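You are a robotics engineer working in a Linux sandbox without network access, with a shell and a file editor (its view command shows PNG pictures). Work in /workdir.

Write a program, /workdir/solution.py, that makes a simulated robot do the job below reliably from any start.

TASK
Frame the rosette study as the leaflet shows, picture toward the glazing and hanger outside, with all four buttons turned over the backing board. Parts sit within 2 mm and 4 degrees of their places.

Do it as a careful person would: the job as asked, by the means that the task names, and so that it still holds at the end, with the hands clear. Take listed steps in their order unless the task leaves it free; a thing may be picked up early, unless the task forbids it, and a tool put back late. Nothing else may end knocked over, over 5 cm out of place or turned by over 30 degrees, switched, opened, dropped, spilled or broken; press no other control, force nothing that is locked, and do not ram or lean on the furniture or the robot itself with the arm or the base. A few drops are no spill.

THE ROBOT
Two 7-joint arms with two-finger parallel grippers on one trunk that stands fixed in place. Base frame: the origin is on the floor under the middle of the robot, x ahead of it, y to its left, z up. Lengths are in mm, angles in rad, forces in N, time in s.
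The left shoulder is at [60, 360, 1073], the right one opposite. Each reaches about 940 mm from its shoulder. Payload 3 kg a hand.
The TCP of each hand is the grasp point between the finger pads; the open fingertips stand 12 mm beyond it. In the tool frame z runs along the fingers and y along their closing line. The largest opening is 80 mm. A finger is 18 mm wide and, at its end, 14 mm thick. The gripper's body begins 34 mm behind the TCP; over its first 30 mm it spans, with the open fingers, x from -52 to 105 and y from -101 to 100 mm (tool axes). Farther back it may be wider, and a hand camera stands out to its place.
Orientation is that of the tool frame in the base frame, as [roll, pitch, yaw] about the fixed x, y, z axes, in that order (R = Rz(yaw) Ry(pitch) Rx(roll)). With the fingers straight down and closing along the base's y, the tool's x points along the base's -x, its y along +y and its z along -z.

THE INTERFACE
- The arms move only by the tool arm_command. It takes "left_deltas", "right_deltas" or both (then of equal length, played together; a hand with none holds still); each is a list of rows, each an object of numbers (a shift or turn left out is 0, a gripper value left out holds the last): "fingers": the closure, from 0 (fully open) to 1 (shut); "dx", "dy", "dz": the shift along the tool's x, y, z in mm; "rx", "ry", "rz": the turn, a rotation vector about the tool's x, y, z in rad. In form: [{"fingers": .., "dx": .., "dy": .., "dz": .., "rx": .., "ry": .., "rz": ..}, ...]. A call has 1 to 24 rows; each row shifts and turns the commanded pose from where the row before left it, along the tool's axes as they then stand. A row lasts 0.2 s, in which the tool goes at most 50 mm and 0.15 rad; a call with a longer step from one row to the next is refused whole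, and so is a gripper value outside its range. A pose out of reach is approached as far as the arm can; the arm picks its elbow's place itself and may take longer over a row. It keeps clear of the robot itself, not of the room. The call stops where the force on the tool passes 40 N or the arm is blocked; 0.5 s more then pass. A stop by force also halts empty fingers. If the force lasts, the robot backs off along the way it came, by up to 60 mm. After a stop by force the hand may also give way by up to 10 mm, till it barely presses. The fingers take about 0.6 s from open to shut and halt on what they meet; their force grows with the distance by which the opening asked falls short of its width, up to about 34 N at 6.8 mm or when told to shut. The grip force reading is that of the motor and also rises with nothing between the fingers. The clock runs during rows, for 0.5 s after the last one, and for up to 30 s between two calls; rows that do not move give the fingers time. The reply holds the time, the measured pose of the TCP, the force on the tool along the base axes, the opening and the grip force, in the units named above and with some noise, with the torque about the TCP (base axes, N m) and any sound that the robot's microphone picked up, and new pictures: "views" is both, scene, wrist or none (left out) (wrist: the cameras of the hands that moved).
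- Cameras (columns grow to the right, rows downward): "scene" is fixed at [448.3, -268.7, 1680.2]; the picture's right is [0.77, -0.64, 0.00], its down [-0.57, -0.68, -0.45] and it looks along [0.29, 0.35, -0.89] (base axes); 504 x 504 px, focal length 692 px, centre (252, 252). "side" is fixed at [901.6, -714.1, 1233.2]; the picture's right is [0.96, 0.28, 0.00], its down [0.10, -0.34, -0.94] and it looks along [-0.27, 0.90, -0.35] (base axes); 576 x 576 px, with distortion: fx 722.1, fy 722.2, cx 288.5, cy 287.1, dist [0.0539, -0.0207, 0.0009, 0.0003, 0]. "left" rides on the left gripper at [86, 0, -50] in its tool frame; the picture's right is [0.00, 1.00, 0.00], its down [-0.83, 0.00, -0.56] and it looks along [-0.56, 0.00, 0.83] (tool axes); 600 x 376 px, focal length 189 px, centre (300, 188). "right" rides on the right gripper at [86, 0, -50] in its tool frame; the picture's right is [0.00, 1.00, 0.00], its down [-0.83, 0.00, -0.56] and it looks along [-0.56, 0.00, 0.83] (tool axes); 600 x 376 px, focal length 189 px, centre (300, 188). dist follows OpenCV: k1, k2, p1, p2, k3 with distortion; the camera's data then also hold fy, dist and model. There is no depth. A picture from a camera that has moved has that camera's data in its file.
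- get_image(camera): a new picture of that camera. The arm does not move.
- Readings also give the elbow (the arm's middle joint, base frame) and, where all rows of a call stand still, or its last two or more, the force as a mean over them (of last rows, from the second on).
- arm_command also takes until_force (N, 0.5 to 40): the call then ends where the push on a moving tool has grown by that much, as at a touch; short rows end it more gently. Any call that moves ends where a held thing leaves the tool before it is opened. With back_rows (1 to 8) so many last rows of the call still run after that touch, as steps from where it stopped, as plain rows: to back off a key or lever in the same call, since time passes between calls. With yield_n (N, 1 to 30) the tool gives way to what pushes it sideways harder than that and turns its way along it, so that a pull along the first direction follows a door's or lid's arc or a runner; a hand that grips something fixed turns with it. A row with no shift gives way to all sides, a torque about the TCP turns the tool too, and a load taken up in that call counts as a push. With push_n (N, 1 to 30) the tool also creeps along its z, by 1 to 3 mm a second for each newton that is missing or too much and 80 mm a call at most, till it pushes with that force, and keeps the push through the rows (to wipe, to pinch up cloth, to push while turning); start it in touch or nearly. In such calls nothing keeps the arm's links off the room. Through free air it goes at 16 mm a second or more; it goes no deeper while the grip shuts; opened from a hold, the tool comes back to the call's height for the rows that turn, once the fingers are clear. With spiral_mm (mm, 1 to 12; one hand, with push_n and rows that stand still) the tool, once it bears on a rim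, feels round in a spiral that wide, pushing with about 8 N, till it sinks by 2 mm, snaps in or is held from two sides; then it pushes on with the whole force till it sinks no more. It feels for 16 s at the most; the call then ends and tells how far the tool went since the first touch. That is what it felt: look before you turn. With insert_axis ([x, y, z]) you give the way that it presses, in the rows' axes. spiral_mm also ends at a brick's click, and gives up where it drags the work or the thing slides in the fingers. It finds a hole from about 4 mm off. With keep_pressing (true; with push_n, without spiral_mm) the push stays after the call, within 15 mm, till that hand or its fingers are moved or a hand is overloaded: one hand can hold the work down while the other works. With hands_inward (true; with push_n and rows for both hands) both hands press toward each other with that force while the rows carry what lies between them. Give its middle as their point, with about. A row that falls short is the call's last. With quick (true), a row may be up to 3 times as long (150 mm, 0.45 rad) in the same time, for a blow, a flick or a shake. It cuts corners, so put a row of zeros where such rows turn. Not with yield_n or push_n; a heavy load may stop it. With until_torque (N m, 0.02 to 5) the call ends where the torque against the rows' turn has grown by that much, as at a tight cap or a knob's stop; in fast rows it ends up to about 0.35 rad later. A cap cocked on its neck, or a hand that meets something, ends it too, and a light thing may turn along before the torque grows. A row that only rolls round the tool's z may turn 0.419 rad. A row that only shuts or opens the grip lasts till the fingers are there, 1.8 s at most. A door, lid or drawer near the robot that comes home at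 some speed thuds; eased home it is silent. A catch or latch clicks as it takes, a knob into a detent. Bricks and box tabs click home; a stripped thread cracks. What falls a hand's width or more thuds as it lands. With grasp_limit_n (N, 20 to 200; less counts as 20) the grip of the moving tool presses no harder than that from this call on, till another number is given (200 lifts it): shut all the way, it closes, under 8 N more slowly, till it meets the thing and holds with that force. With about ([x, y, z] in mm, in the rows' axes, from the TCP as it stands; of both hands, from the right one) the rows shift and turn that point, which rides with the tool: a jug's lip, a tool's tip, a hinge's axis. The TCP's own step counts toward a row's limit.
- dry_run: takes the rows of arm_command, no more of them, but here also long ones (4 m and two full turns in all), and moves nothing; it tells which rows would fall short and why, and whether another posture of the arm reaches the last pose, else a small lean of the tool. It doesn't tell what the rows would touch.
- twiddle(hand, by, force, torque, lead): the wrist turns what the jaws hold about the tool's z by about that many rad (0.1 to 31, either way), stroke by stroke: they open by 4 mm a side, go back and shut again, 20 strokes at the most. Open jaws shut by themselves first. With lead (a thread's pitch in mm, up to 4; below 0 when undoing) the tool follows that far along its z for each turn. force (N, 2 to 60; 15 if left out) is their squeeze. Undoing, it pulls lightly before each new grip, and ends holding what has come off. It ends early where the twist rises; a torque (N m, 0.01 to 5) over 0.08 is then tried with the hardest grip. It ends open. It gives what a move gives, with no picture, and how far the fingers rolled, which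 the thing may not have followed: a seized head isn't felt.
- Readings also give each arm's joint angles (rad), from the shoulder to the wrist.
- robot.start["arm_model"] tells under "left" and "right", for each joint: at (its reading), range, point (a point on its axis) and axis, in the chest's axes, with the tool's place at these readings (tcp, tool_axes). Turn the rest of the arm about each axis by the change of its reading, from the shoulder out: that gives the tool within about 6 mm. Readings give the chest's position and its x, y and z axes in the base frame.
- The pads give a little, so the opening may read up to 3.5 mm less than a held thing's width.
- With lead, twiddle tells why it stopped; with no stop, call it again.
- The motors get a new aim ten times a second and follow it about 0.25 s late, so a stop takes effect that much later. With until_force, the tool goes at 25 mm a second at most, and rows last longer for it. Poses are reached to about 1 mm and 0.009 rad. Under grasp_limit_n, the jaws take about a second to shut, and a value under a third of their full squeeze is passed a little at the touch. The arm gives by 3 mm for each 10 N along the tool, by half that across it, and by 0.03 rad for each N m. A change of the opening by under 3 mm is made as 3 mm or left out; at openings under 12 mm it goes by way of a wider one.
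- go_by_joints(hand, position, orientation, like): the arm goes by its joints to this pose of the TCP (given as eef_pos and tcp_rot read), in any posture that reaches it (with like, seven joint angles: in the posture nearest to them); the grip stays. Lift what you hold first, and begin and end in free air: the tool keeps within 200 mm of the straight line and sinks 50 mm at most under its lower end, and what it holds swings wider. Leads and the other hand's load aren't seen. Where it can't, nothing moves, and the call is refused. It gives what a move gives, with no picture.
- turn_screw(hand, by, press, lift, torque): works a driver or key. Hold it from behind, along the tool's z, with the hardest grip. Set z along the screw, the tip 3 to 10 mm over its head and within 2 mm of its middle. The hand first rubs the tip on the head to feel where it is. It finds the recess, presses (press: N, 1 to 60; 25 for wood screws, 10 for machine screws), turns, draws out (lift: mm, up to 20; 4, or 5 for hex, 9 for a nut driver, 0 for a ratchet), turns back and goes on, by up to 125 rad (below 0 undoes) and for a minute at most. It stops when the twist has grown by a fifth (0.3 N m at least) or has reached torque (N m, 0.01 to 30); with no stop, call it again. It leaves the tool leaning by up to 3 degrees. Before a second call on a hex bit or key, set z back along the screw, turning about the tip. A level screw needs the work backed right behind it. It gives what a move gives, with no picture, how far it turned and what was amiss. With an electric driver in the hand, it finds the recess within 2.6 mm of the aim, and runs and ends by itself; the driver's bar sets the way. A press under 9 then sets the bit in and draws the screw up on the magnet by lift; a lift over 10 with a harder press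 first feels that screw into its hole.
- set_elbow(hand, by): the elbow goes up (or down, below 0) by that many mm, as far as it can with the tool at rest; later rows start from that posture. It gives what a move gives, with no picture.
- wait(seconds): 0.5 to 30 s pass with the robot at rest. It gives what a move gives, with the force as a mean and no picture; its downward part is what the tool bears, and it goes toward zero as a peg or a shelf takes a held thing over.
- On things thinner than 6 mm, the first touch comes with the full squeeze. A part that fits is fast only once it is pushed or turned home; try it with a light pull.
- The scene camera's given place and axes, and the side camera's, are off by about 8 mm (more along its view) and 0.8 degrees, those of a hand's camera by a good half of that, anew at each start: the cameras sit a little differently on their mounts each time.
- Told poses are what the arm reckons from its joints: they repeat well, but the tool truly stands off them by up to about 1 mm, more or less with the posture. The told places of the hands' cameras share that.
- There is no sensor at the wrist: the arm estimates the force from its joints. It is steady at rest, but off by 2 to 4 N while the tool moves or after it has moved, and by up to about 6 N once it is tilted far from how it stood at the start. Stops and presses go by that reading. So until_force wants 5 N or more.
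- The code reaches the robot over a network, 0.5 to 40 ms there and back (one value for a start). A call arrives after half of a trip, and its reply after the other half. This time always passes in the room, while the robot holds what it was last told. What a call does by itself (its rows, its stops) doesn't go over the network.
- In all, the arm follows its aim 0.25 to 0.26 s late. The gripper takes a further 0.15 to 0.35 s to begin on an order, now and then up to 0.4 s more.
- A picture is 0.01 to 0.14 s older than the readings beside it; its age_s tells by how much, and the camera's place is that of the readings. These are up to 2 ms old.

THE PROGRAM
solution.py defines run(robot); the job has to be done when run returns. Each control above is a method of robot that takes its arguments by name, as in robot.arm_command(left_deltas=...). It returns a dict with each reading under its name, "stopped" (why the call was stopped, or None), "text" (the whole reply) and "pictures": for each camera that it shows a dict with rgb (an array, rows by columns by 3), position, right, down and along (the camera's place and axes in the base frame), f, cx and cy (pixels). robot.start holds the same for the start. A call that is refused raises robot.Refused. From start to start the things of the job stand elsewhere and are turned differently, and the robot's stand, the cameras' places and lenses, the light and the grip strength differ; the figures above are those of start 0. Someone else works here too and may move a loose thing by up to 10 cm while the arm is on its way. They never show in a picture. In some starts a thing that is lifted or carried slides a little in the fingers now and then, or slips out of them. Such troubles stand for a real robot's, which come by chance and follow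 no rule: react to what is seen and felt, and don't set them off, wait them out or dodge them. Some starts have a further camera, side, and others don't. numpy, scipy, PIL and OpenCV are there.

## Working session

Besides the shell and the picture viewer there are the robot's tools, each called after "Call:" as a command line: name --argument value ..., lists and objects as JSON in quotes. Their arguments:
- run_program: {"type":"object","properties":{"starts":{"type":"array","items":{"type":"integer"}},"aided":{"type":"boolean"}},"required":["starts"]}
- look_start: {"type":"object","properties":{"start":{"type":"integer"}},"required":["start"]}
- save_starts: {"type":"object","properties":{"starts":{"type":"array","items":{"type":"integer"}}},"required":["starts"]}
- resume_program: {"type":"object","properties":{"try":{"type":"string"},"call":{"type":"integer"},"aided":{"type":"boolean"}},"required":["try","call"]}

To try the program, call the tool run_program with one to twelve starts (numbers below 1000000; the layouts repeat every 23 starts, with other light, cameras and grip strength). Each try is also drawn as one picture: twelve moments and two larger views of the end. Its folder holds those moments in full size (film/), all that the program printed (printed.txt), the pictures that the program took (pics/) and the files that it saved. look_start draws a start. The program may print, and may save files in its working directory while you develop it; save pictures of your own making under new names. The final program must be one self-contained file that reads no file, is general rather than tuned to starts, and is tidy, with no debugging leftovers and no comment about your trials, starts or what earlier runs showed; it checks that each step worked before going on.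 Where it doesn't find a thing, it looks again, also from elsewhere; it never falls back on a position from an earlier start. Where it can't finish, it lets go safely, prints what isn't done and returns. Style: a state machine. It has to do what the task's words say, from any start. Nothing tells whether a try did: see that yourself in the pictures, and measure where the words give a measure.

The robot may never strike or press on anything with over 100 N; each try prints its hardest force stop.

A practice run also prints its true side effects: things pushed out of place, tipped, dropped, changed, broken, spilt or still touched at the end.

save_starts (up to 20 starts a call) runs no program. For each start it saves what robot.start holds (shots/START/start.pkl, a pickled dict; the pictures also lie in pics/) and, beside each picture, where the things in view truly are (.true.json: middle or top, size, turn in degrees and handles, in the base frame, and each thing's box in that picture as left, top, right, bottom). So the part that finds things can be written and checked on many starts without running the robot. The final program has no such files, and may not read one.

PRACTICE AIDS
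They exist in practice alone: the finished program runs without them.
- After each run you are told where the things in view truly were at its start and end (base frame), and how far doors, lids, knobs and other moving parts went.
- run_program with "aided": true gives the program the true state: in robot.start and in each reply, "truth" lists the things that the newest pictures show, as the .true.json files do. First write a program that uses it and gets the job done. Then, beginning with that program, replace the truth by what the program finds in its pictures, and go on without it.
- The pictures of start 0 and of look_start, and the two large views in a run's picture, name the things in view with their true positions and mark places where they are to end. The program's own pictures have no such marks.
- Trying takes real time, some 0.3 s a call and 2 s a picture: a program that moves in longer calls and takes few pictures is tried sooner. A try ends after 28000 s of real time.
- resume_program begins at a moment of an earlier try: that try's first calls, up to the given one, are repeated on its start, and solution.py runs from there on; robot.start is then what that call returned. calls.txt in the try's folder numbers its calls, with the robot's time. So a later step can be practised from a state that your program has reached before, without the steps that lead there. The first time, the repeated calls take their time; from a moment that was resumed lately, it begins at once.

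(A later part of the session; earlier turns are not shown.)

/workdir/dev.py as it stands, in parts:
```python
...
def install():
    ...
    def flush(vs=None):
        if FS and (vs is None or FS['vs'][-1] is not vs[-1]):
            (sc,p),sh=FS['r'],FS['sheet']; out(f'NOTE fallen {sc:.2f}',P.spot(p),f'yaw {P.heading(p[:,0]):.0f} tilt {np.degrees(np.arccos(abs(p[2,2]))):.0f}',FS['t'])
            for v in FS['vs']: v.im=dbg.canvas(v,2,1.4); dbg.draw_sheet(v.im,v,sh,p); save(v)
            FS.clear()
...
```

```bash
cd /workdir && cp prog.py solution.py; python3 sm.py 042 | grep -v "PRINT pick: the held\|NOTE drop\|buttons aren" | sed 's/NOTE fallen/F/; s/ z \[.*//; s/\.0//g' | cut -c1-125
```

```text
042_start1110: [-3. 1. -8.1 -0.1 -0. 0.1]
  #18 pane r u-42 g0 h0
  #45 F 0.80 [ 729.  -134.1  822.2] yaw -26 tilt 86 true [730, -134, 821] yaw -26 tilt 86
  #45 pane r u-42 g-15 h0 T0.6 Lok P3.7 P3.8
  #79 mount r u-42 g0 h0
  #83 PRINT pick: the framing rack isn't in sight
  #96 mount r u-42 g-15 h0
  #100 PRINT pick: the framing rack isn't in sight
  #113 mount r u-42 g0 h0
  #117 PRINT pick: the framing rack isn't in sight
  #130 mount r u-42 g-15 h0
  #134 PRINT pick: the framing rack isn't in sight
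  #147 mount r u-42 g15 h0
  #151 PRINT pick: the framing rack isn't in sight
  #157 NOTE unwind right [2.529, -0.689, -1.805, 1.419, -0.471, 1.73, 1.117]
  #166 mount r u-42 g15 h0
  #170 PRINT pick: the framing rack isn't in sight
  #174 mount r u-42 g0 h0
  #178 PRINT pick: the framing rack isn't in sight
  #191 mount r u-42 g-15 h0
  #195 PRINT pick: the framing rack isn't in sight
  #208 mount r u-42 g15 h0
  #212 PRINT pick: the framing rack isn't in sight
  #225 mount r u-42 g0 h0
  #229 PRINT pick: the framing rack isn't in sight
  #242 mount r u-42 g-15 h0
  #246 PRINT pick: the framing rack isn't in sight
  #259 mount r u42 g15 h180
  #263 PRINT pick: the framing rack isn't in sight
  #264 PRINT Not done: the window mount isn't in the frame.
  #264 PRINT Not done: the rosette study isn't in the frame.
  #264 PRINT Not done: the backing board isn't in the frame.
  [264   541] real 1077s cpu 285s {'frame': 0.85, 'rack': 0.48, 'sheet': 0.67}
042_start1111: [-1.3 2. 5.8 -0.3 0.2 -0.3]
  #18 pane r u-42 g0 h180
  #23 pane r u-42 g0 h180
  #50 F 0.82 [ 765.8 -130.1  840.7] yaw -47 tilt 63 true [765, -131, 840] yaw -47 tilt 116
  #50 TIP_UP glazing pane right u0 g0 h180 up0 bite(25, 12) 42.5 P0.3 T-0.2 L0.7,-10.,-3.4,0.2 T-0.2 Lok P3.3 P3.5
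  #96 mount r u-42 g0 h180
  #124 F 0.74 [ 776.7 -120.8  820.3] yaw -47 tilt 85 true [776, -121, 821] yaw -47 tilt 95
  #124 mount r u-42 g-15 h180 T0.5 Lok P3.8 P3.7
  #158 study r u-42 g-15 h180
  #185 F 0.80 [803.  -95.8 821.6] yaw -46 tilt 87 true [803, -96, 821] yaw -46 tilt 93
  #185 study r u-42 g-15 h180 T5.7 Lok P4 P4
  #219 DRAG framing rack right by [-34.6 -20. ] h[-40. -73.]
  #231 board r u-42 g0 h180
  #258 F 0.84 [ 791.  -104.3  817.2] yaw -50 tilt 25 true [791, -105, 816] yaw -50 tilt 155
  #273 TIP_UP backing board left u-59 g-15 h180 up0 bite(10, 3) 42.5 P-0.4
  #281 PRINT tip_up: the fingers shut to 0 mm, which isn't the backing board
  #298 F 0.82 [ 789.7 -107.   816.4] yaw -48 tilt 25 true [789, -108, 815] yaw -48 tilt 155
  #298 TIP_UP backing board left u-59 g-15 h180 up0 bite(10, 3) 42.5 P0.3
  #306 PRINT tip_up: the fingers shut to 0 mm, which isn't the backing board
  #323 F 0.83 [ 788.  -108.6  815.6] yaw -47 tilt 25 true [787, -109, 815] yaw -46 tilt 155
  #323 TIP_UP backing board left u-59 g-15 h180 up0 bite(3, -0.5) 42.5 P0.4
  #331 PRINT tip_up: the fingers shut to 0 mm, which isn't the backing board
  #348 F 0.80 [ 787.5 -108.9  815.6] yaw -46 tilt 25 true [787, -109, 815] yaw -46 tilt 155
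  #348 TIP_UP backing board left u-59 g-15 h180 up0 bite(3, -0.5) 42.5 P1.6
  #356 PRINT tip_up: the fingers shut to 0 mm, which isn't the backing board
  #373 F 0.82 [ 787.6 -108.9  815.9] yaw -46 tilt 25 true [787, -109, 815] yaw -46 tilt 155
  #373 TIP_UP backing board right u-59 g-15 h180 up0 bite(3, -0.5) 42.5 P0.7
  #383 PRINT tip_up: the fingers shut to 0 mm, which isn't the backing board
  #400 F 0.84 [ 785.9 -109.4  815.4] yaw -46 tilt 25 true [786, -110, 814] yaw -46 tilt 155
  #400 TIP_UP backing board right u-42 g-15 h180 up0 bite(3, -0.5) 42.5 P1.4
  #408 PRINT tip_up: the fingers shut to 0 mm, which isn't the backing board
  #425 F 0.85 [ 785.4 -109.9  815.4] yaw -46 tilt 24 true [786, -110, 814] yaw -46 tilt 155
  #425 TIP_UP backing board right u-42 g-15 h180 up0 bite(3, -0.5) 42.5 P2.5
  #433 PRINT tip_up: the fingers shut to 0 mm, which isn't the backing board
  #450 F 0.87 [ 784.9 -110.1  815.3] yaw -46 tilt 24 true [785, -111, 814] yaw -45 tilt 155
  #450 TIP_UP backing board right u-59 g-15 h180 up0 bite(3, -0.5) 42.5 P2.6
  #458 PRINT tip_up: the fingers shut to 0 mm, which isn't the backing board
  #475 F 0.84 [ 784.7 -110.1  815.3] yaw -46 tilt 24 true [785, -111, 814] yaw -45 tilt 156
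  #475 TIP_UP backing board left u-42 g-15 h180 up0 bite(3, -0.5) 42.5 P1.7
  #485 PRINT tip_up: the fingers shut to 0 mm, which isn't the backing board
  #487 PRINT Not done: the backing board isn't in the frame.
  #487 PRINT Not done: the framing rack isn't back in its place.
  [487   731] real 1328s cpu 147s {'frame': 0.69, 'rack': 0.62, 'sheet': 0.56}
042_start1112: [ 1.6 -1.9 -2.8 0.1 -0.7 -0. ]
  #18 DRAG picture frame right by [-10.   17.3] h[-13.  66.]
  #30 pane r u-42 g0 h0
  #57 F 0.79 [ 708.5 -118.   820.9] yaw -26 tilt 87 true [709, -118, 821] yaw -26 tilt 87
  #57 pane r u-42 g-15 h0 T0.3 Lok P3.3 P3.3
  #91 mount r u-42 g0 h0
  #95 PRINT pick: the framing rack isn't in sight
  #109 mount r u-42 g-15 h0
  #113 PRINT pick: the framing rack isn't in sight
  #127 mount r u-42 g0 h0
  #131 PRINT pick: the framing rack isn't in sight
  #145 mount r u-42 g-15 h0
  #149 PRINT pick: the framing rack isn't in sight [-0.7 3.9 7.7 0. -0. 0.1]
  #176 mount l u-42 g-15 h0
  #180 PRINT pick: the framing rack isn't in sight
  #184 mount l u-42 g0 h0
  #188 PRINT pick: the framing rack isn't in sight
  #201 mount l u-42 g-15 h0
  #205 PRINT pick: the framing rack isn't in sight
  #218 mount l u-42 g0 h0
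  #222 PRINT pick: the framing rack isn't in sight
  #235 mount l u-42 g-15 h0
  #239 PRINT pick: the framing rack isn't in sight
  #252 mount r u-42 g0 h0
  #256 PRINT pick: the framing rack isn't in sight
  #270 mount r u-42 g0 h180
  #274 PRINT pick: the framing rack isn't in sight
  #288 mount r u-42 g15 h0
  #292 PRINT pick: the framing rack isn't in sight
  #294 PRINT Not done: the window mount isn't in the frame.
  #294 PRINT Not done: the rosette study isn't in the frame.
  #294 PRINT Not done: the backing board isn't in the frame.
  [294   604] real 1217s cpu 315s {'frame': 0.81, 'rack': 0.33, 'sheet': 0.71}
042_start1113: [ 3.7 -0.9 -4.4 0.2 -0.2 -0.4]
  #18 pane l u-42 g-15 h180
  #43 F 0.90 [ 665.9 -100.8  821.1] yaw -83 tilt 87 true [667, -101, 821] yaw -83 tilt 86
  #43 pane l u-42 g0 h180
  #52 ! arm_command stopped in row 4 (left hand): the held thing left the tool; the commanded pose is now the measured one
  #52 PRINT pick: stopped in row 4 (left hand): the held thing left the tool; the commanded pose is now the measured one
  #69 F 0.89 [664.9 -98.7 821.2] yaw -83 tilt 87 true [666, -99, 821] yaw -83 tilt 86
  #69 pane l u-42 g0 h180 T0.7 Lok P3.4 P3.2
  #102 mount l u-42 g-15 h180
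  #129 F 0.82 [698.7 -98.4 821.1] yaw -82 tilt 85 true [700, -97, 821] yaw -82 tilt 85
  #129 mount l u-42 g0 h180 T0.8 Lok P3.4 P3.3
  #162 study l u-42 g-15 h180
  #189 F 0.91 [736.2 -90.1 821.1] yaw -81 tilt 90 true [737, -91, 821] yaw -82 tilt 90
  #189 study l u-42 g0 h180 T1.1 Lok P3.2 P3.5
  #222 DRAG framing rack left by [-17.3  10. ] h[-40.  -43.7]
  #234 board l u-42 g-15 h180
  #261 F 0.91 [756.  -91.3 821.1] yaw -82 tilt 90 true [758, -92, 821] yaw -82 tilt 90
  #261 board l u-42 g-15 h180 T0.7 Lok P3.8 P3.8
  [296   407] real 823s cpu 74s {'frame': 0.82, 'rack': 0.59, 'sheet': 0.73}
042_start1114: [ 0.7 1. -3.9 -0.3 0.2 -0.3]
  #18 pane r u-42 g0 h0
  #46 F 0.88 [ 424.6 -595.   822. ] yaw -84 tilt 86 true [424, -596, 821] yaw -84 tilt 86
  #46 pane r u-42 g15 h0 T1.3 Lok P3.4 P3.3
  #81 mount r u-42 g0 h0
  #108 F 0.77 [ 489.3 -586.9  840.4] yaw -84 tilt 66 true [488, -587, 841] yaw -84 tilt 114
  #108 TIP_UP window mount right u0 g0 h0 up0 bite(30, 20) 42.5 P0.4 T5.5 Lok P3.4 P3.4
  #143 study r u-42 g0 h0
  #169 F 0.89 [ 504.3 -585.2  821.6] yaw -84 tilt 87 true [503, -586, 821] yaw -84 tilt 93
  #169 study r u-42 g15 h0 T8 L4.4,-0.9,-4.3,3. T2 Lok P3.8 P3.8
  #216 board r u-42 g0 h0
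  #243 F 0.89 [ 539.7 -575.4  820.9] yaw -84 tilt 31 true [539, -576, 820] yaw -84 tilt 149
  #243 TIP_UP backing board right u0 g0 h0 up0 bite(25, 12) 42.5 P0.9
  #251 PRINT tip_up: the fingers shut to 0 mm, which isn't the backing board
  #268 F 0.89 [ 529.7 -576.4  817.1] yaw -84 tilt 26 true [529, -577, 816] yaw -84 tilt 154
  #268 TIP_UP backing board right u0 g0 h0 up0 bite(10, 3) 42.5 P1.5
  #276 PRINT tip_up: the fingers shut to 0 mm, which isn't the backing board
  #293 F 0.89 [ 527.3 -576.6  816.5] yaw -84 tilt 25 true [527, -577, 815] yaw -84 tilt 154
  #293 TIP_UP backing board right u0 g15 h0 up0 bite(10, 3) 42.5 P1.5
  #301 PRINT tip_up: the fingers shut to 0 mm, which isn't the backing board
  #318 F 0.90 [ 525.7 -576.7  816.2] yaw -84 tilt 25 true [525, -577, 815] yaw -84 tilt 155
  #318 TIP_UP backing board right u0 g0 h0 up0 bite(10, 3) 42.5 P2.7
  #326 PRINT tip_up: the fingers shut to 0 mm, which isn't the backing board
  #343 F 0.86 [ 524.8 -577.   815.7] yaw -84 tilt 24 true [524, -577, 815] yaw -84 tilt 155
  #343 TIP_UP backing board right u0 g0 h0 up0 bite(3, -0.5) 42.5 P3.5
  #351 PRINT tip_up: the fingers shut to 0 mm, which isn't the backing board
  #368 F 0.88 [ 524.9 -576.9  815.9] yaw -84 tilt 24 true [524, -577, 815] yaw -84 tilt 155
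  #368 TIP_UP backing board right u-42 g0 h0 up0 bite(10, 3) 42.5 P3.8
  #376 PRINT tip_up: the fingers shut to 0 mm, which isn't the backing board
  #393 F 0.87 [ 524.8 -576.8  816.2] yaw -84 tilt 25 true [524, -577, 815] yaw -84 tilt 155
  #393 TIP_UP backing board right u0 g-15 h0 up0 bite(10, 3) 42.5 P5
  #401 PRINT tip_up: the fingers shut to 0 mm, which isn't the backing board
  #418 F 0.88 [ 524.8 -576.8  815.7] yaw -84 tilt 24 true [524, -577, 815] yaw -84 tilt 155
  #418 TIP_UP backing board right u0 g15 h0 up0 bite(3, -0.5) 42.5 P5.3
  #426 PRINT tip_up: the fingers shut to 0 mm, which isn't the backing board
  #443 F 0.89 [ 524.8 -576.7  815.9] yaw -84 tilt 25 true [524, -577, 815] yaw -84 tilt 155
  #443 TIP_UP backing board right u-59 g0 h0 up0 bite(10, 3) 42.5 P6.8 P0
  #452 PRINT tip_up: the fingers shut to 0 mm, which isn't the backing board
  #454 PRINT Not done: the backing board isn't in the frame.
  [454   698] real 1255s cpu 131s {'frame': 0.74, 'rack': 0.78, 'sheet': 0.72}
042_start1115: [ 1.1 -0.1 5.4 -0.3 -0.3 0.2]
  #18 pane r u42 g0 h180
  #44 F 0.86 [ 446.  -522.   820.6] yaw -123 tilt 87 true [445, -521, 821] yaw -123 tilt 93
  #44 pane r u42 g15 h180 T10 L-4.7,-4.8,-1.,5. T0.9 L-0.5,-16.,-3.7,0.1 T0.5 Lok P3.5 P3.4
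  #102 mount r u42 g0 h180
  #129 F 0.75 [ 481.4 -544.6  821. ] yaw -124 tilt 85 true [480, -543, 821] yaw -123 tilt 95
  #129 mount r u42 g15 h180
  #139 PRINT pick: the right hand fell short T-0.2 L-6.3,-5.1,-1.4,4.1 T0.7 Lok
  #169 NOTE unwind right [-1.599, -0.473, 207, 2.499, 0.494, 0.827, -028] P3.4 P3.3
  #182 study r u42 g0 h180
  #209 F 0.89 [ 508.5 -563.4  821.4] yaw -123 tilt 86 true [508, -562, 821] yaw -122 tilt 86
  #209 study r u42 g15 h180 T7.2 Lok P3.4 P3.5
  #243 board r u42 g0 h180
  #270 F 0.87 [ 543.1 -587.   821. ] yaw -123 tilt 90 true [543, -586, 821] yaw -123 tilt 90
  #270 board r u42 g15 h180 T4.3 L-2.5,-3.9,-2.,2.1 T0.7 Lok P3.5 P3.4
  [317   452] real 994s cpu 80s {'frame': 0.75, 'rack': 0.68, 'sheet': 0.65}
042_start1116: [ 0.3 -0.5 -1.4 -0. 0.3 0.2]
  #18 pane r u-42 g0 h180
  #46 F 0.83 [ 773.3 -172.3  820.6] yaw -63 tilt 86 true [773, -171, 821] yaw -63 tilt 86
  #46 pane r u-42 g0 h180 T0.7 Lok P3.5 P3.3
  #80 mount r u-42 g-15 h180
  #107 F 0.82 [ 810.9 -153.5  820.1] yaw -63 tilt 85 true [810, -153, 821] yaw -63 tilt 95
  #107 mount r u-42 g-15 h180 T8.9 L-3.7,-4.8,-5.4,4.5 T0.3 Lok P3.2 P3.5
  #153 DRAG framing rack right by [-80.   0.] h[-40.  -43.7]
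  #165 study r u-42 g0 h180
  #190 F 0.91 [ 705.8 -170.4  793.6] yaw -63 tilt 1 true [705, -169, 793] yaw -63 tilt 0
  #190 TIP_UP rosette study right u0 g0 h180 up0 bite(25, 12) 42.5 P0.4
  #199 PRINT tip_up: the fingers shut to 0 mm, which isn't the rosette study
  #216 F 0.93 [ 710.8 -167.6  793.5] yaw -62 tilt 1 true [711, -166, 793] yaw -63 tilt 0
  #216 TIP_UP rosette study right u0 g0 h180 up0 bite(25, 12) 55 P1.1
  #224 PRINT tip_up: the fingers shut to 0 mm, which isn't the rosette study
  #241 F 0.94 [ 717.1 -164.5  793.6] yaw -63 tilt 1 true [717, -163, 793] yaw -63 tilt 0
  #241 TIP_UP rosette study right u0 g0 h180 up0 bite(30, 20) 42.5 P2.2
  #250 PRINT tip_up: the fingers shut to 0 mm, which isn't the rosette study
  #267 F 0.92 [ 724.8 -159.7  793.4] yaw -63 tilt 1 true [725, -158, 793] yaw -63 tilt 0
  #267 TIP_UP rosette study right u0 g0 h180 up0 bite(30, 20) 55 P2.7
  #275 PRINT tip_up: the fingers shut to 0 mm, which isn't the rosette study
  #292 F 0.93 [ 733.  -155.8  793.7] yaw -63 tilt 1 true [733, -155, 793] yaw -63 tilt 0
  #292 TIP_UP rosette study right u0 g0 h0 up0 bite(25, 12) 42.5 P3.1
  #301 PRINT tip_up: the fingers shut to 0 mm, which isn't the rosette study
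  #318 F 0.93 [ 736.3 -154.4  793.8] yaw -62 tilt 1 true [736, -153, 793] yaw -63 tilt 0
  #318 TIP_UP rosette study right u0 g0 h180 up0 bite(25, 12) 42.5 P4.1
  #327 PRINT tip_up: the fingers shut to 0 mm, which isn't the rosette study
  #344 F 0.92 [ 738.8 -153.3  793.5] yaw -62 tilt 1 true [739, -152, 793] yaw -63 tilt 0
  #344 TIP_UP rosette study right u0 g0 h0 up0 bite(25, 12) 55 P4.7
  #352 PRINT tip_up: the fingers shut to 0 mm, which isn't the rosette study
  #369 F 0.92 [ 740.9 -152.2  793.6] yaw -62 tilt 1 true [741, -151, 793] yaw -63 tilt 0
  #369 TIP_UP rosette study right u-21 g0 h180 up0 bite(25, 12) 42.5 P4.9
  #378 PRINT tip_up: the fingers shut to 0 mm, which isn't the rosette study
  #395 F 0.93 [ 742.4 -151.5  793.8] yaw -63 tilt 1 true [742, -150, 793] yaw -63 tilt 0
  #395 TIP_UP rosette study right u0 g0 h180 up0 bite(25, 12) 55 P4.9
  #403 PRINT tip_up: the fingers shut to 0 mm, which isn't the rosette study
  #420 F 0.92 [ 743.1 -151.1  793.6] yaw -62 tilt 1 true [743, -150, 793] yaw -63 tilt 0
  #420 TIP_UP rosette study right u-21 g0 h180 up0 bite(25, 12) 55 P6.4 P0
  #429 PRINT tip_up: the fingers shut to 0 mm, which isn't the rosette study
  #431 PRINT Not done: the rosette study isn't in the frame.
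  #431 PRINT Not done: the backing board isn't in the frame.
  #431 PRINT Not done: the framing rack isn't back in its place.
  [431   674] real 1180s cpu 138s {'frame': 0.86, 'rack': 0.64, 'sheet': 0.77}
042_start1117: [ 0.9 -2.5 -11.1 -0.4 -0.3 -0.1]
  #18 pane r u-42 g-15 h0
  #46 F 0.87 [ 789.7 -116.9  821.1] yaw -31 tilt 87 true [789, -117, 821] yaw -31 tilt 93
  #46 pane r u-42 g-15 h0 T0.7 Lok P3.5 P3.2
  #79 mount r u-42 g-15 h0
  #106 F 0.75 [808.7 -84.6 820.6] yaw -31 tilt 85 true [809, -85, 821] yaw -31 tilt 95
  #106 mount r u-42 g-15 h0 T1 Lok P2.9 P3.2
  #140 study r u-42 g-15 h0
  #167 F 0.86 [836.8 -37.1 841.8] yaw -31 tilt 65 true [837, -37, 841] yaw -31 tilt 115
  #167 TIP_UP rosette study right u-42 g-15 h0 up0 bite(25, 12) 42.5 P-0.4 T-0.1 Lok P3.3 P3.5 [ 1. -1.4 1.3 0.2 0.2 0.1]
  #216 board l u-42 g-15 h0
  #243 F 0.91 [814.9 -76.8 793.4] yaw -30 tilt 0 true [816, -76, 794] yaw -30 tilt 0
  #243 TIP_UP backing board right u0 g-15 h0 up0 bite(25, 12) 55 P1.1
  #253 PRINT tip_up: the fingers shut to 0 mm, which isn't the backing board
  #270 F 0.89 [818.5 -71.6 794.1] yaw -30 tilt 0 true [818, -72, 794] yaw -30 tilt 0
  #270 TIP_UP backing board right u0 g-15 h0 up0 bite(30, 20) 55 P5.1 T0.9 Lok P3.3 P3.3
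  [305   474] real 932s cpu 80s {'frame': 0.77, 'rack': 0.65, 'sheet': 0.69}
```

```bash
cd /workdir && ls && wc -l src/*.py && cat src/b_things.py
```

```text
__pycache__
b1.py
b10.py
b2.py
b3.py
b4.py
b5.py
b6.py
b7.py
b8.py
b9.py
build.sh
c1.py
chk.py
dbg.py
dev.py
devsol.py
drop.py
drops
e1.py
e2.py
e3.py
e4.py
e5.py
ed.py
ex.py
f1.py
f2.py
f3.py
first.py
g1.py
h1.py
h2.py
h3.py
h4.py
h5.py
l1.py
l2.py
l3.py
l4.py
l5.py
l6.py
lean.pkl
lift.py
m.png
m2.py
m3.py
m4.py
m5.py
meas.py
mkset.py
mont.py
moved.py
o.sh
p1.py
p2.py
p3.py
pick.pkl
pics
prog.py
r1.py
runs
s1.py
s2.py
short.py
shots
sm.py
solution.py
src
src_v1
src_v2
src_v3
src_v4
src_v5
src_v6
src_v7
start0
t.py
t1.py
t2.py
t3.py
t4.py
truth.py
unused.py
v
  166 src/a_geometry.py
  299 src/b_things.py
  401 src/c_vision.py
  229 src/d_arm.py
   96 src/e_scene.py
  332 src/f_plans.py
  400 src/g_job.py
 1923 total
# ------------------------------------------------------------------------------------------ things

TABLE_Z = 760.0
TABLE = Boxes.of((0, 2000, -1500, 1500, 0, TABLE_Z))


@dataclass(frozen=True)
class Sheet:
    """Axes of a sheet: x along its long side, y up as it stands in the rack, z out of its front.

    Its marked face, with the picture or the hanger, is 1 for the front and -1 for the rear.
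    """
    name: str
    thickness: float
    colour: str
    slot: float
    lean: float
    border: float = 0.0
    marked_face: int = 0

    def solid(self):
        x, y, z, b = SHEET_X, SHEET_Y, self.thickness / 2, self.border
        if not b:
            return Boxes.of((-x, x, -y, y, -z, z))
        return Boxes.of((-x, x, y - b, y, -z, z), (-x, x, -y, b - y, -z, z),
                        (x - b, x, -y, y, -z, z), (-x, b - x, -y, y, -z, z))

    def edges(self, eye):
        """The edges of the face toward the eye, and those of the other face that show."""
        outward = np.array([eye[0], eye[1], -eye[0], -eye[1]])
        lines = []
        for inset in {0, self.border}:
            sides = rectangle(SHEET_X - inset, SHEET_Y - inset, np.sign(eye[2]) * self.thickness / 2)
            lines += [sides, sides[(outward + inset > [SHEET_X, SHEET_Y] * 2) != bool(inset)] * [1, 1, -1]]
        return np.vstack(lines)

    def racked(self):
        """Its pose in the rack's axes."""
        return shift(0, self.slot, RACK_FLOOR) @ turn(x=90 - self.lean) @ shift(y=SHEET_Y)

    def oriented(self, view, pose, last):
        """Of the four poses with the same outline, one that shows the marks rightly and has turned least."""
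        def likelihood(twin):
            patch = apply(twin, grid(range(-24, 25, 4), range(22, 39, 2), [0]))
            _, green, blue = sample(view.rgb, view.project(patch)).T + 4
            faces_eye = self.marked_face * apply(inverse(twin), spot(view.pose))[2] > 0
            return faces_eye * np.sign(np.log(green / blue).std() - 0.07) + 0.2 * np.sum(twin[:3, :3] * last[:3, :3])

        return max((pose @ turn(x=over) @ turn(z=around) for over in (0, 180) for around in (0, 180)), key=likelihood)

    def margin_spots(self):
        """Points along the plain margin of both faces."""
        faces = (-self.thickness / 2, self.thickness / 2)
        return np.vstack([grid(range(-66, 67, 12), (-46, 46), faces), grid((-68, 68), range(-36, 37, 12), faces)])


SHEET_X, SHEET_Y = 75.0, 53.0
PANE = Sheet("glazing pane", 2.0, "clear", slot=-62, lean=2.7)
MOUNT = Sheet("window mount", 2.5, "blue", slot=-26, lean=4.6, border=17)
STUDY = Sheet("rosette study", 1.8, "pale", slot=10, lean=2.8, marked_face=1)
BACKING = Sheet("backing board", 3.0, "brown", slot=46, lean=2.7, marked_face=-1)
SHEETS = (PANE, MOUNT, STUDY, BACKING)

RACK_FLOOR, RACK_BLOCK_X, RACK_BLOCK_TOP = 8.0, 40.0, 33.0
RACK_BLOCKS = grid((-RACK_BLOCK_X, RACK_BLOCK_X), (-73, -44, -8, 28, 62), [RACK_BLOCK_TOP])
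FRAME_X, FRAME_Y, FRAME_HEIGHT = 102.0, 80.0, 18.0
REBATE_X, REBATE_Y, REBATE_DEPTH, LEDGE = 76.0, 54.0, 10.7, 6.0
BUTTONS = [turn(z=90 * k) @ shift(x=(88, 66)[k % 2]) @ turn(z=90) for k in range(4)]
BUTTON_SPOTS = grid((7, 12, 17), (-1.5, 1.5), [2.5])
FIN = Boxes.of((6.5, 20, -1.5, 1.5, 0, 10.5))
FIN_RADIUS, BUTTON_TURN = 13.0, 90.0


class Thing:
    """Something that stands on the table.  Its pose is None until it has been seen."""
    name = ""
    height = TABLE_Z
    symmetry = 360
    pose = None

    def solid(self):
        raise NotImplementedError

    def likely_poses(self, view, around, radius):
        raise NotImplementedError

    def patches(self):
        """Pairs of a colour and the points that have it."""
        raise NotImplementedError

    def edges(self, eye):
        """The edges to fit, and for each whether it is known to be darker on its left."""
        lines = self.solid().outline(eye)
        return lines, np.zeros(len(lines), bool)

    def placed(self):
        return NOTHING if self.pose is None else self.solid().at(self.pose)

    def levelled(self, pose):
        return shift(*spot(pose)[:2], self.height) @ turn(z=heading(pose[:, 0]))

    def unflipped(self, pose, like=None):
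        """Of the poses that look the same, the one nearest to another (its present one, if none is given)."""
        like = next(known for known in (like, self.pose, pose) if known is not None)
        return min((pose @ turn(z=yaw) for yaw in range(0, 360, self.symmetry)), key=lambda twin: apart(twin, like))

    @contextmanager
    def supposed_at(self, pose):
        actual, self.pose = self.pose, pose
        try:
            yield
        finally:
            self.pose = actual


class Frame(Thing):
    """The frame, face down; its origin is the middle of its back."""
    name = "picture frame"
    height = TABLE_Z + FRAME_HEIGHT
    symmetry = 180
    half_size, handle_width = (FRAME_X, FRAME_Y), 3.0

    def __init__(self):
        self.sheets, self.way_round = [], None
        self.turned = [0.0] * 4

    @contextmanager
    def supposed_with(self, sheet):
        self.sheets.append(sheet)
        try:
            yield
        finally:
            self.sheets.pop()

    def depth(self):
        """What is left of the rebate's depth."""
        return REBATE_DEPTH - sum(sheet.thickness for sheet in self.sheets)

    def solid(self):
        spans = []
        for x, y, top in ((REBATE_X + 0.8, REBATE_Y + 0.8, 0), (REBATE_X - LEDGE, REBATE_Y - LEDGE, -REBATE_DEPTH)):
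            for side in (-1, 1):
                spans.append((side * x, side * FRAME_X, -FRAME_Y, FRAME_Y, -FRAME_HEIGHT, top))
                spans.append((-FRAME_X, FRAME_X, side * y, side * FRAME_Y, -FRAME_HEIGHT, top))
        return sum((FIN.at(pose) for pose in self.button_poses()), Boxes.of(*spans))

    def likely_poses(self, view, around, radius):
        return poses_by_colour(self, view, around, radius, cell=3.0)

    def edges(self, eye):
        outward = np.array([eye[0], eye[1], -eye[0], -eye[1]])
        slope = (outward - [REBATE_X, REBATE_Y] * 2) / eye[2]
        flanks = outward > [FRAME_X, FRAME_Y] * 2
        rims = rectangle(FRAME_X - 0.2, FRAME_Y - 0.2, 0)
        walls = rectangle(REBATE_X + 0.1, REBATE_Y + 0.1, -0.8)
        shaded = np.vstack([walls[slope * self.depth() < -1.0], rims[flanks, ::-1],
                            rectangle(FRAME_X - 0.2, FRAME_Y - 0.2, -FRAME_HEIGHT)[flanks]])
        plain = [rims[~flanks], walls[slope * self.depth() > 1.0]] + [self.button_edges(eye)] * 3
        if MOUNT not in self.sheets:
            plain.append(rectangle(REBATE_X - LEDGE + 0.5, REBATE_Y - LEDGE + 0.5, -FRAME_HEIGHT)[slope < -0.1])
        lines = np.vstack([shaded] + plain)
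        return lines, np.arange(len(lines)) < len(shaded)

    def button_edges(self, eye):
        lines = []
        for pose, side in itertools.product(self.button_poses(), (-1, 1)):
            z = 1.5 if side * apply(inverse(pose), eye)[1] > 4.5 else 2.6
            lines.append(apply(pose, [[-3, side * 4.7, z], [19, side * 3.85, z]]))
        return np.array(lines)

    def patches(self):
        rim = np.vstack([grid((-90, -70, -50, -35, 35, 50, 70, 90), (-68, 68), [0]),
                         grid((-90, 90), (-50, -35, 35, 50), [0])])
        return [("dark", rim), ("brass", np.vstack([apply(pose, BUTTON_SPOTS) for pose in self.button_poses()]))]

    def shows_top_sheet(self, view):
        """Whether the rebate has the colour of the sheet that went in last."""
        points = apply(self.pose, grid(range(-60, 61, 12), (-44, 44), [-self.depth()]))
        right = view.has_colour(points[view.shows(points, self.placed())], self.sheets[-1].colour)
        return right.sum() > 0.7 * len(right)

    def button_poses(self):
        return [button @ turn(z=angle) for button, angle in zip(BUTTONS, self.turned)]

    def read_buttons(self, view):
        """Correct the angles of buttons that plainly point elsewhere; tells whether there are any."""
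        before, angles = list(self.turned), np.arange(-40, 140, 2)
        for index, button in enumerate(BUTTONS):
            arc = np.array([spot(self.pose @ button @ turn(z=angle) @ shift(17, 0, 2.5)) for angle in angles])
            tips = arc + [0, 0, 6]
            brass = view.has_colour(arc, "brass") & view.has_colour(tips, "brass")
            if view.shows(arc).all() and brass.any() and abs(np.median(angles[brass]) - before[index]) > 12:
                self.turned[index] = np.median(angles[brass])
        return self.turned != before

    def open_buttons(self):
        return [index for index, angle in enumerate(self.turned) if abs(angle - BUTTON_TURN) > 2]

    def pinch(self, index, side, angle):
        """The tool's pose when it holds a button's fin at that angle; side is 0 or 180."""
        return BUTTONS[index] @ turn(z=angle) @ shift(FIN_RADIUS, 0, 16.5) @ turn(z=side) @ DOWN

    def handles(self):
        return [self.pinch(index, side, angle) for index, angle in enumerate(self.turned) for side in (0, 180)]


class Rack(Thing):
    """The rack, with the poses of the sheets that stand in it; its y points to its back plate."""
    name = "framing rack"
    half_size, handle_width = (65, 82), 16.0

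    def __init__(self):
        self.sheets = {sheet: sheet.racked() for sheet in SHEETS}

    def guesses(self, sheet, offsets):
        """Poses in which the sheet may stand in its slot, that far along it."""
        return [self.pose @ shift(x=x) @ replace(sheet, lean=share * sheet.lean).racked()
                for x in offsets for share in (1, 0.3, -0.3, -1)]

    def landings(self, sheet):
        """Poses in which the sheet may have dropped into its slot, or onto it so that it leans on the next one."""
        offsets, leaning = range(-18, 19, 6), replace(sheet, lean=26).racked()
        propped = [self.pose @ shift(x, 0, RACK_BLOCK_TOP - RACK_FLOOR - 1) @ leaning for x in offsets]
        return self.guesses(sheet, offsets) + propped

    def taken_room(self):
        """The room that the racked sheets may fill, whichever way they lean."""
        spans = [(-SHEET_X, SHEET_X, sheet.slot - 9, sheet.slot + 9, 0, 2 * SHEET_Y) for sheet in self.sheets]
        return Boxes.of(*spans).grown(3).at(self.pose @ shift(z=RACK_FLOOR))

    def take_back(self, sheet, pose):
        """Count the sheet as racked again if it stands somewhere in its slot; tells whether it does."""
        local = inverse(self.pose) @ pose
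        place = shift(x=local[0, 3]) @ replace(sheet, lean=np.clip(-lean_of(local), -5, 5)).racked()
        if apart(local, place, lever=50) < 10:
            self.sheets[sheet] = place
        return sheet in self.sheets

    def body(self):
        cuts = [-82] + [sheet.slot + side * (sheet.thickness / 2 + 0.8) for sheet in SHEETS for side in (-1, 1)] + [76]
        blocks = [(x - 8, x + 8, near, far, RACK_FLOOR, RACK_BLOCK_TOP)
                  for x in (-RACK_BLOCK_X, RACK_BLOCK_X) for near, far in zip(cuts[::2], cuts[1::2])]
        return Boxes.of((-65, 65, -82, 82, 0, RACK_FLOOR), (-65, 65, 76, 82, 0, 75), *blocks)

    def solid(self):
        return sum((sheet.solid().at(place) for sheet, place in self.sheets.items()), self.body())

    def likely_poses(self, view, around, radius):
        return poses_by_edges(self, view, around, radius, cell=4.0)

    def landmarks(self):
        """Level edges along its x or y."""
        tops = [apply(place, grid((-SHEET_X, SHEET_X), [SHEET_Y], [0])).round() for place in self.sheets.values()]
        rows = [[[x + side, -82, RACK_BLOCK_TOP], [x + side, 0, RACK_BLOCK_TOP]]
                for x in (-RACK_BLOCK_X, RACK_BLOCK_X) for side in (-8, 8)]
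        return np.array(tops * 2 + rows + [[[-65, 79, 75], [65, 79, 75]]] + list(rectangle(65, 82, 6)[[0, 2, 3]]))

    def patches(self):
        return [("brown", RACK_BLOCKS)] + [(sheet.colour, apply(place, sheet.margin_spots()))
                                           for sheet, place in self.sheets.items() if sheet is not PANE]

    def handles(self):
        return [shift(*block) @ turn(z=90) @ DOWN @ turn(y=tilt) @ shift(z=1)
                for block in RACK_BLOCKS[RACK_BLOCKS[:, 1] < 0] for tilt in (0, -15, -30)]


class Fallen(Thing):
    """A sheet that is neither in the rack, the fingers nor the frame; its pose is None while there is none.

    Its beds are the lines on which its two long edges would come to rest.
    """
    sheet, beds = None, ()

    def solid(self):
        return self.sheet.solid()

    def twins(self):
        """Its pose and, if its faces are alike, the same turned over."""
        return [self.pose] + [self.pose @ turn(x=180)] * (not self.sheet.marked_face)


class Leaflet(Thing):
    """The leaflet on its easel; its origin is the middle of its foot, and it leans along y."""
    name = "leaflet"
    BOARD = shift(z=1) @ turn(x=60)

    def solid(self):
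        return Boxes.of((-211, 211, 3.5, 305, -2, 0)).at(self.BOARD)

    def likely_poses(self, view, around, radius):
        return poses_by_colour(self, view, around, radius, cell=10.0)

    def patches(self):
        paper = np.vstack([grid(range(-195, 196, 26), (16, 157, 240), [0]), grid((-100, 0), (50, 110), [0])])
        drawings = np.vstack([grid((125, 150, 175), (55, 70, 85), [0]), grid((35, 50, 65), [70], [0])])
        table = grid(range(-195, 196, 26), [-16], [0])
        return [("pale", apply(self.BOARD, paper)), ("brown", apply(self.BOARD, drawings)), ("brown", table)]
```

```bash
cd /workdir && cat src/e_scene.py
```

```text
# ------------------------------------------------------------------------------------------- scene

SEARCH_RADIUS = 130.0


class TableMap:
    """Where pictures have shown the bare table top, and where the floor or something lying on it."""
    CELL, ORIGIN, SHAPE = 10, np.array([100, -900]), (100, 160)

    def __init__(self):
        self.points = grid(*map(range, self.SHAPE), [0]) * self.CELL + [*self.ORIGIN, TABLE_Z]
        self.evidence = np.zeros(self.SHAPE)

    def add(self, view, solid):
        votes = view.shows(self.points, solid.grown(12)) * (view.has_colour(self.points, "wood") - 0.6)
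        self.evidence += votes.reshape(self.SHAPE)

    def bare(self, points):
        cells = np.clip(np.rint((points[:, :2] - self.ORIGIN) / self.CELL).astype(int), 0, np.subtract(self.SHAPE, 1))
        return self.evidence[tuple(cells.T)] >= 0


class Scene:
    """What is known of the things on the table."""

    def __init__(self):
        self.frame, self.rack, self.leaflet = self.things = Frame(), Rack(), Leaflet()
        self.fallen, self.table = Fallen(), TableMap()

    def solid(self, without=None):
        return sum((thing.placed() for thing in (*self.things, self.fallen) if thing is not without), NOTHING)

    def is_vacant(self, pose):
        """Whether a sheet in this pose is not one of those in the rack, part of the leaflet or sunk in the table."""
        middle = apply(inverse(self.rack.pose), spot(pose))
        if any(length(middle - [0, sheet.slot, RACK_FLOOR + SHEET_Y]) < 15 for sheet in self.rack.sheets):
            return False
        return Boxes.of((-40, 40, -25, 25, 0, 0)).at(pose).gap(self.leaflet.placed() + TABLE.grown(-10)) > 5

    def fallen_fits(self, views, places):
        """How well the fallen sheet shows, and its pose, for fits from these places, the rack and all around."""
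        sheet, others = self.fallen.sheet, self.solid(self.fallen).grown(-1) + self.rack.taken_room()
        for guess in (*places, *self.rack.landings(sheet), *fallen_poses(sheet, views, self.fallen.pose)):
            share, pose = fit_sheet(sheet, views, guess, others)
            yield share * self.is_vacant(pose), pose

    def resting_line(self, start, end):
        """The ends of an edge between these points once it has sunk onto what is under it."""
        points, ground = np.linspace(start, end, 21), np.full(21, TABLE_Z)
        under = self.solid(self.fallen).grown(1).at(shift(z=-1))
        for sunk in np.arange(points[:, 2].max() - TABLE_Z, 0, -1):
            probes = points - [0, 0, sunk]
            ground = np.where(under.hides(start + [0, 0, 1e5], probes), np.maximum(ground, probes[:, 2]), ground)
        slopes = np.outer(np.arange(-40, 41), np.linspace(-0.5, 0.5, 21))
        touching = slopes + (ground - slopes).max(1, keepdims=True)
        heights = min(touching, key=lambda line: line.mean() + 0.01 * np.ptp(line))
        return np.column_stack([points[:, :2], heights])[[0, -1]]

    def sighting(self, thing, view, hidden_by=NOTHING):
        """The agreement and the apparent pose of a thing that may have been moved since it was last seen."""
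        others = self.solid(thing) + hidden_by
        score, pose = polish(thing, view, thing.pose, others)
        if score < 0.85:
            _, rough = search(thing, view, spot(thing.pose), SEARCH_RADIUS, others)
            moved_score, moved_pose = polish(thing, view, thing.unflipped(rough), others)
            if moved_score > score + 0.02:
                return moved_score, moved_pose
        return score, pose

    def locate(self, thing, view, hidden_by=NOTHING):
        """Measure the thing; gives how far it is from where it was thought to be."""
        score, pose = self.sighting(thing, view, hidden_by)
        if score < FOUND:
            raise Trouble(f"the {thing.name} isn't in sight")
        moved, thing.pose = apart(thing.pose, pose), thing.levelled(pose)
        return moved

    def is_gone(self, thing, view):
        """Whether the view shows the thing's place without the thing."""
        _, pose = refine(thing, view, thing.pose, self.solid(thing))
        return agreement(thing, view, pose, self.solid(thing), unseen=1.0) < GONE

    def survey(self, thing, views, around, radius):
        """Search all views for the thing and take the pose on which they agree best; tells whether there is one."""
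        found = [search(thing, view, around, radius, self.solid(thing)) for view in views]

        def support(result):
            return result[0] / 10 + sum(score for score, pose in found
                                        if apart(thing.unflipped(pose, result[1]), result[1]) < 50)

        sure = [result for result in found if result[0] > FOUND]
        if sure:
            thing.pose = thing.levelled(thing.unflipped(max(sure, key=support)[1]))
        return bool(sure)
```

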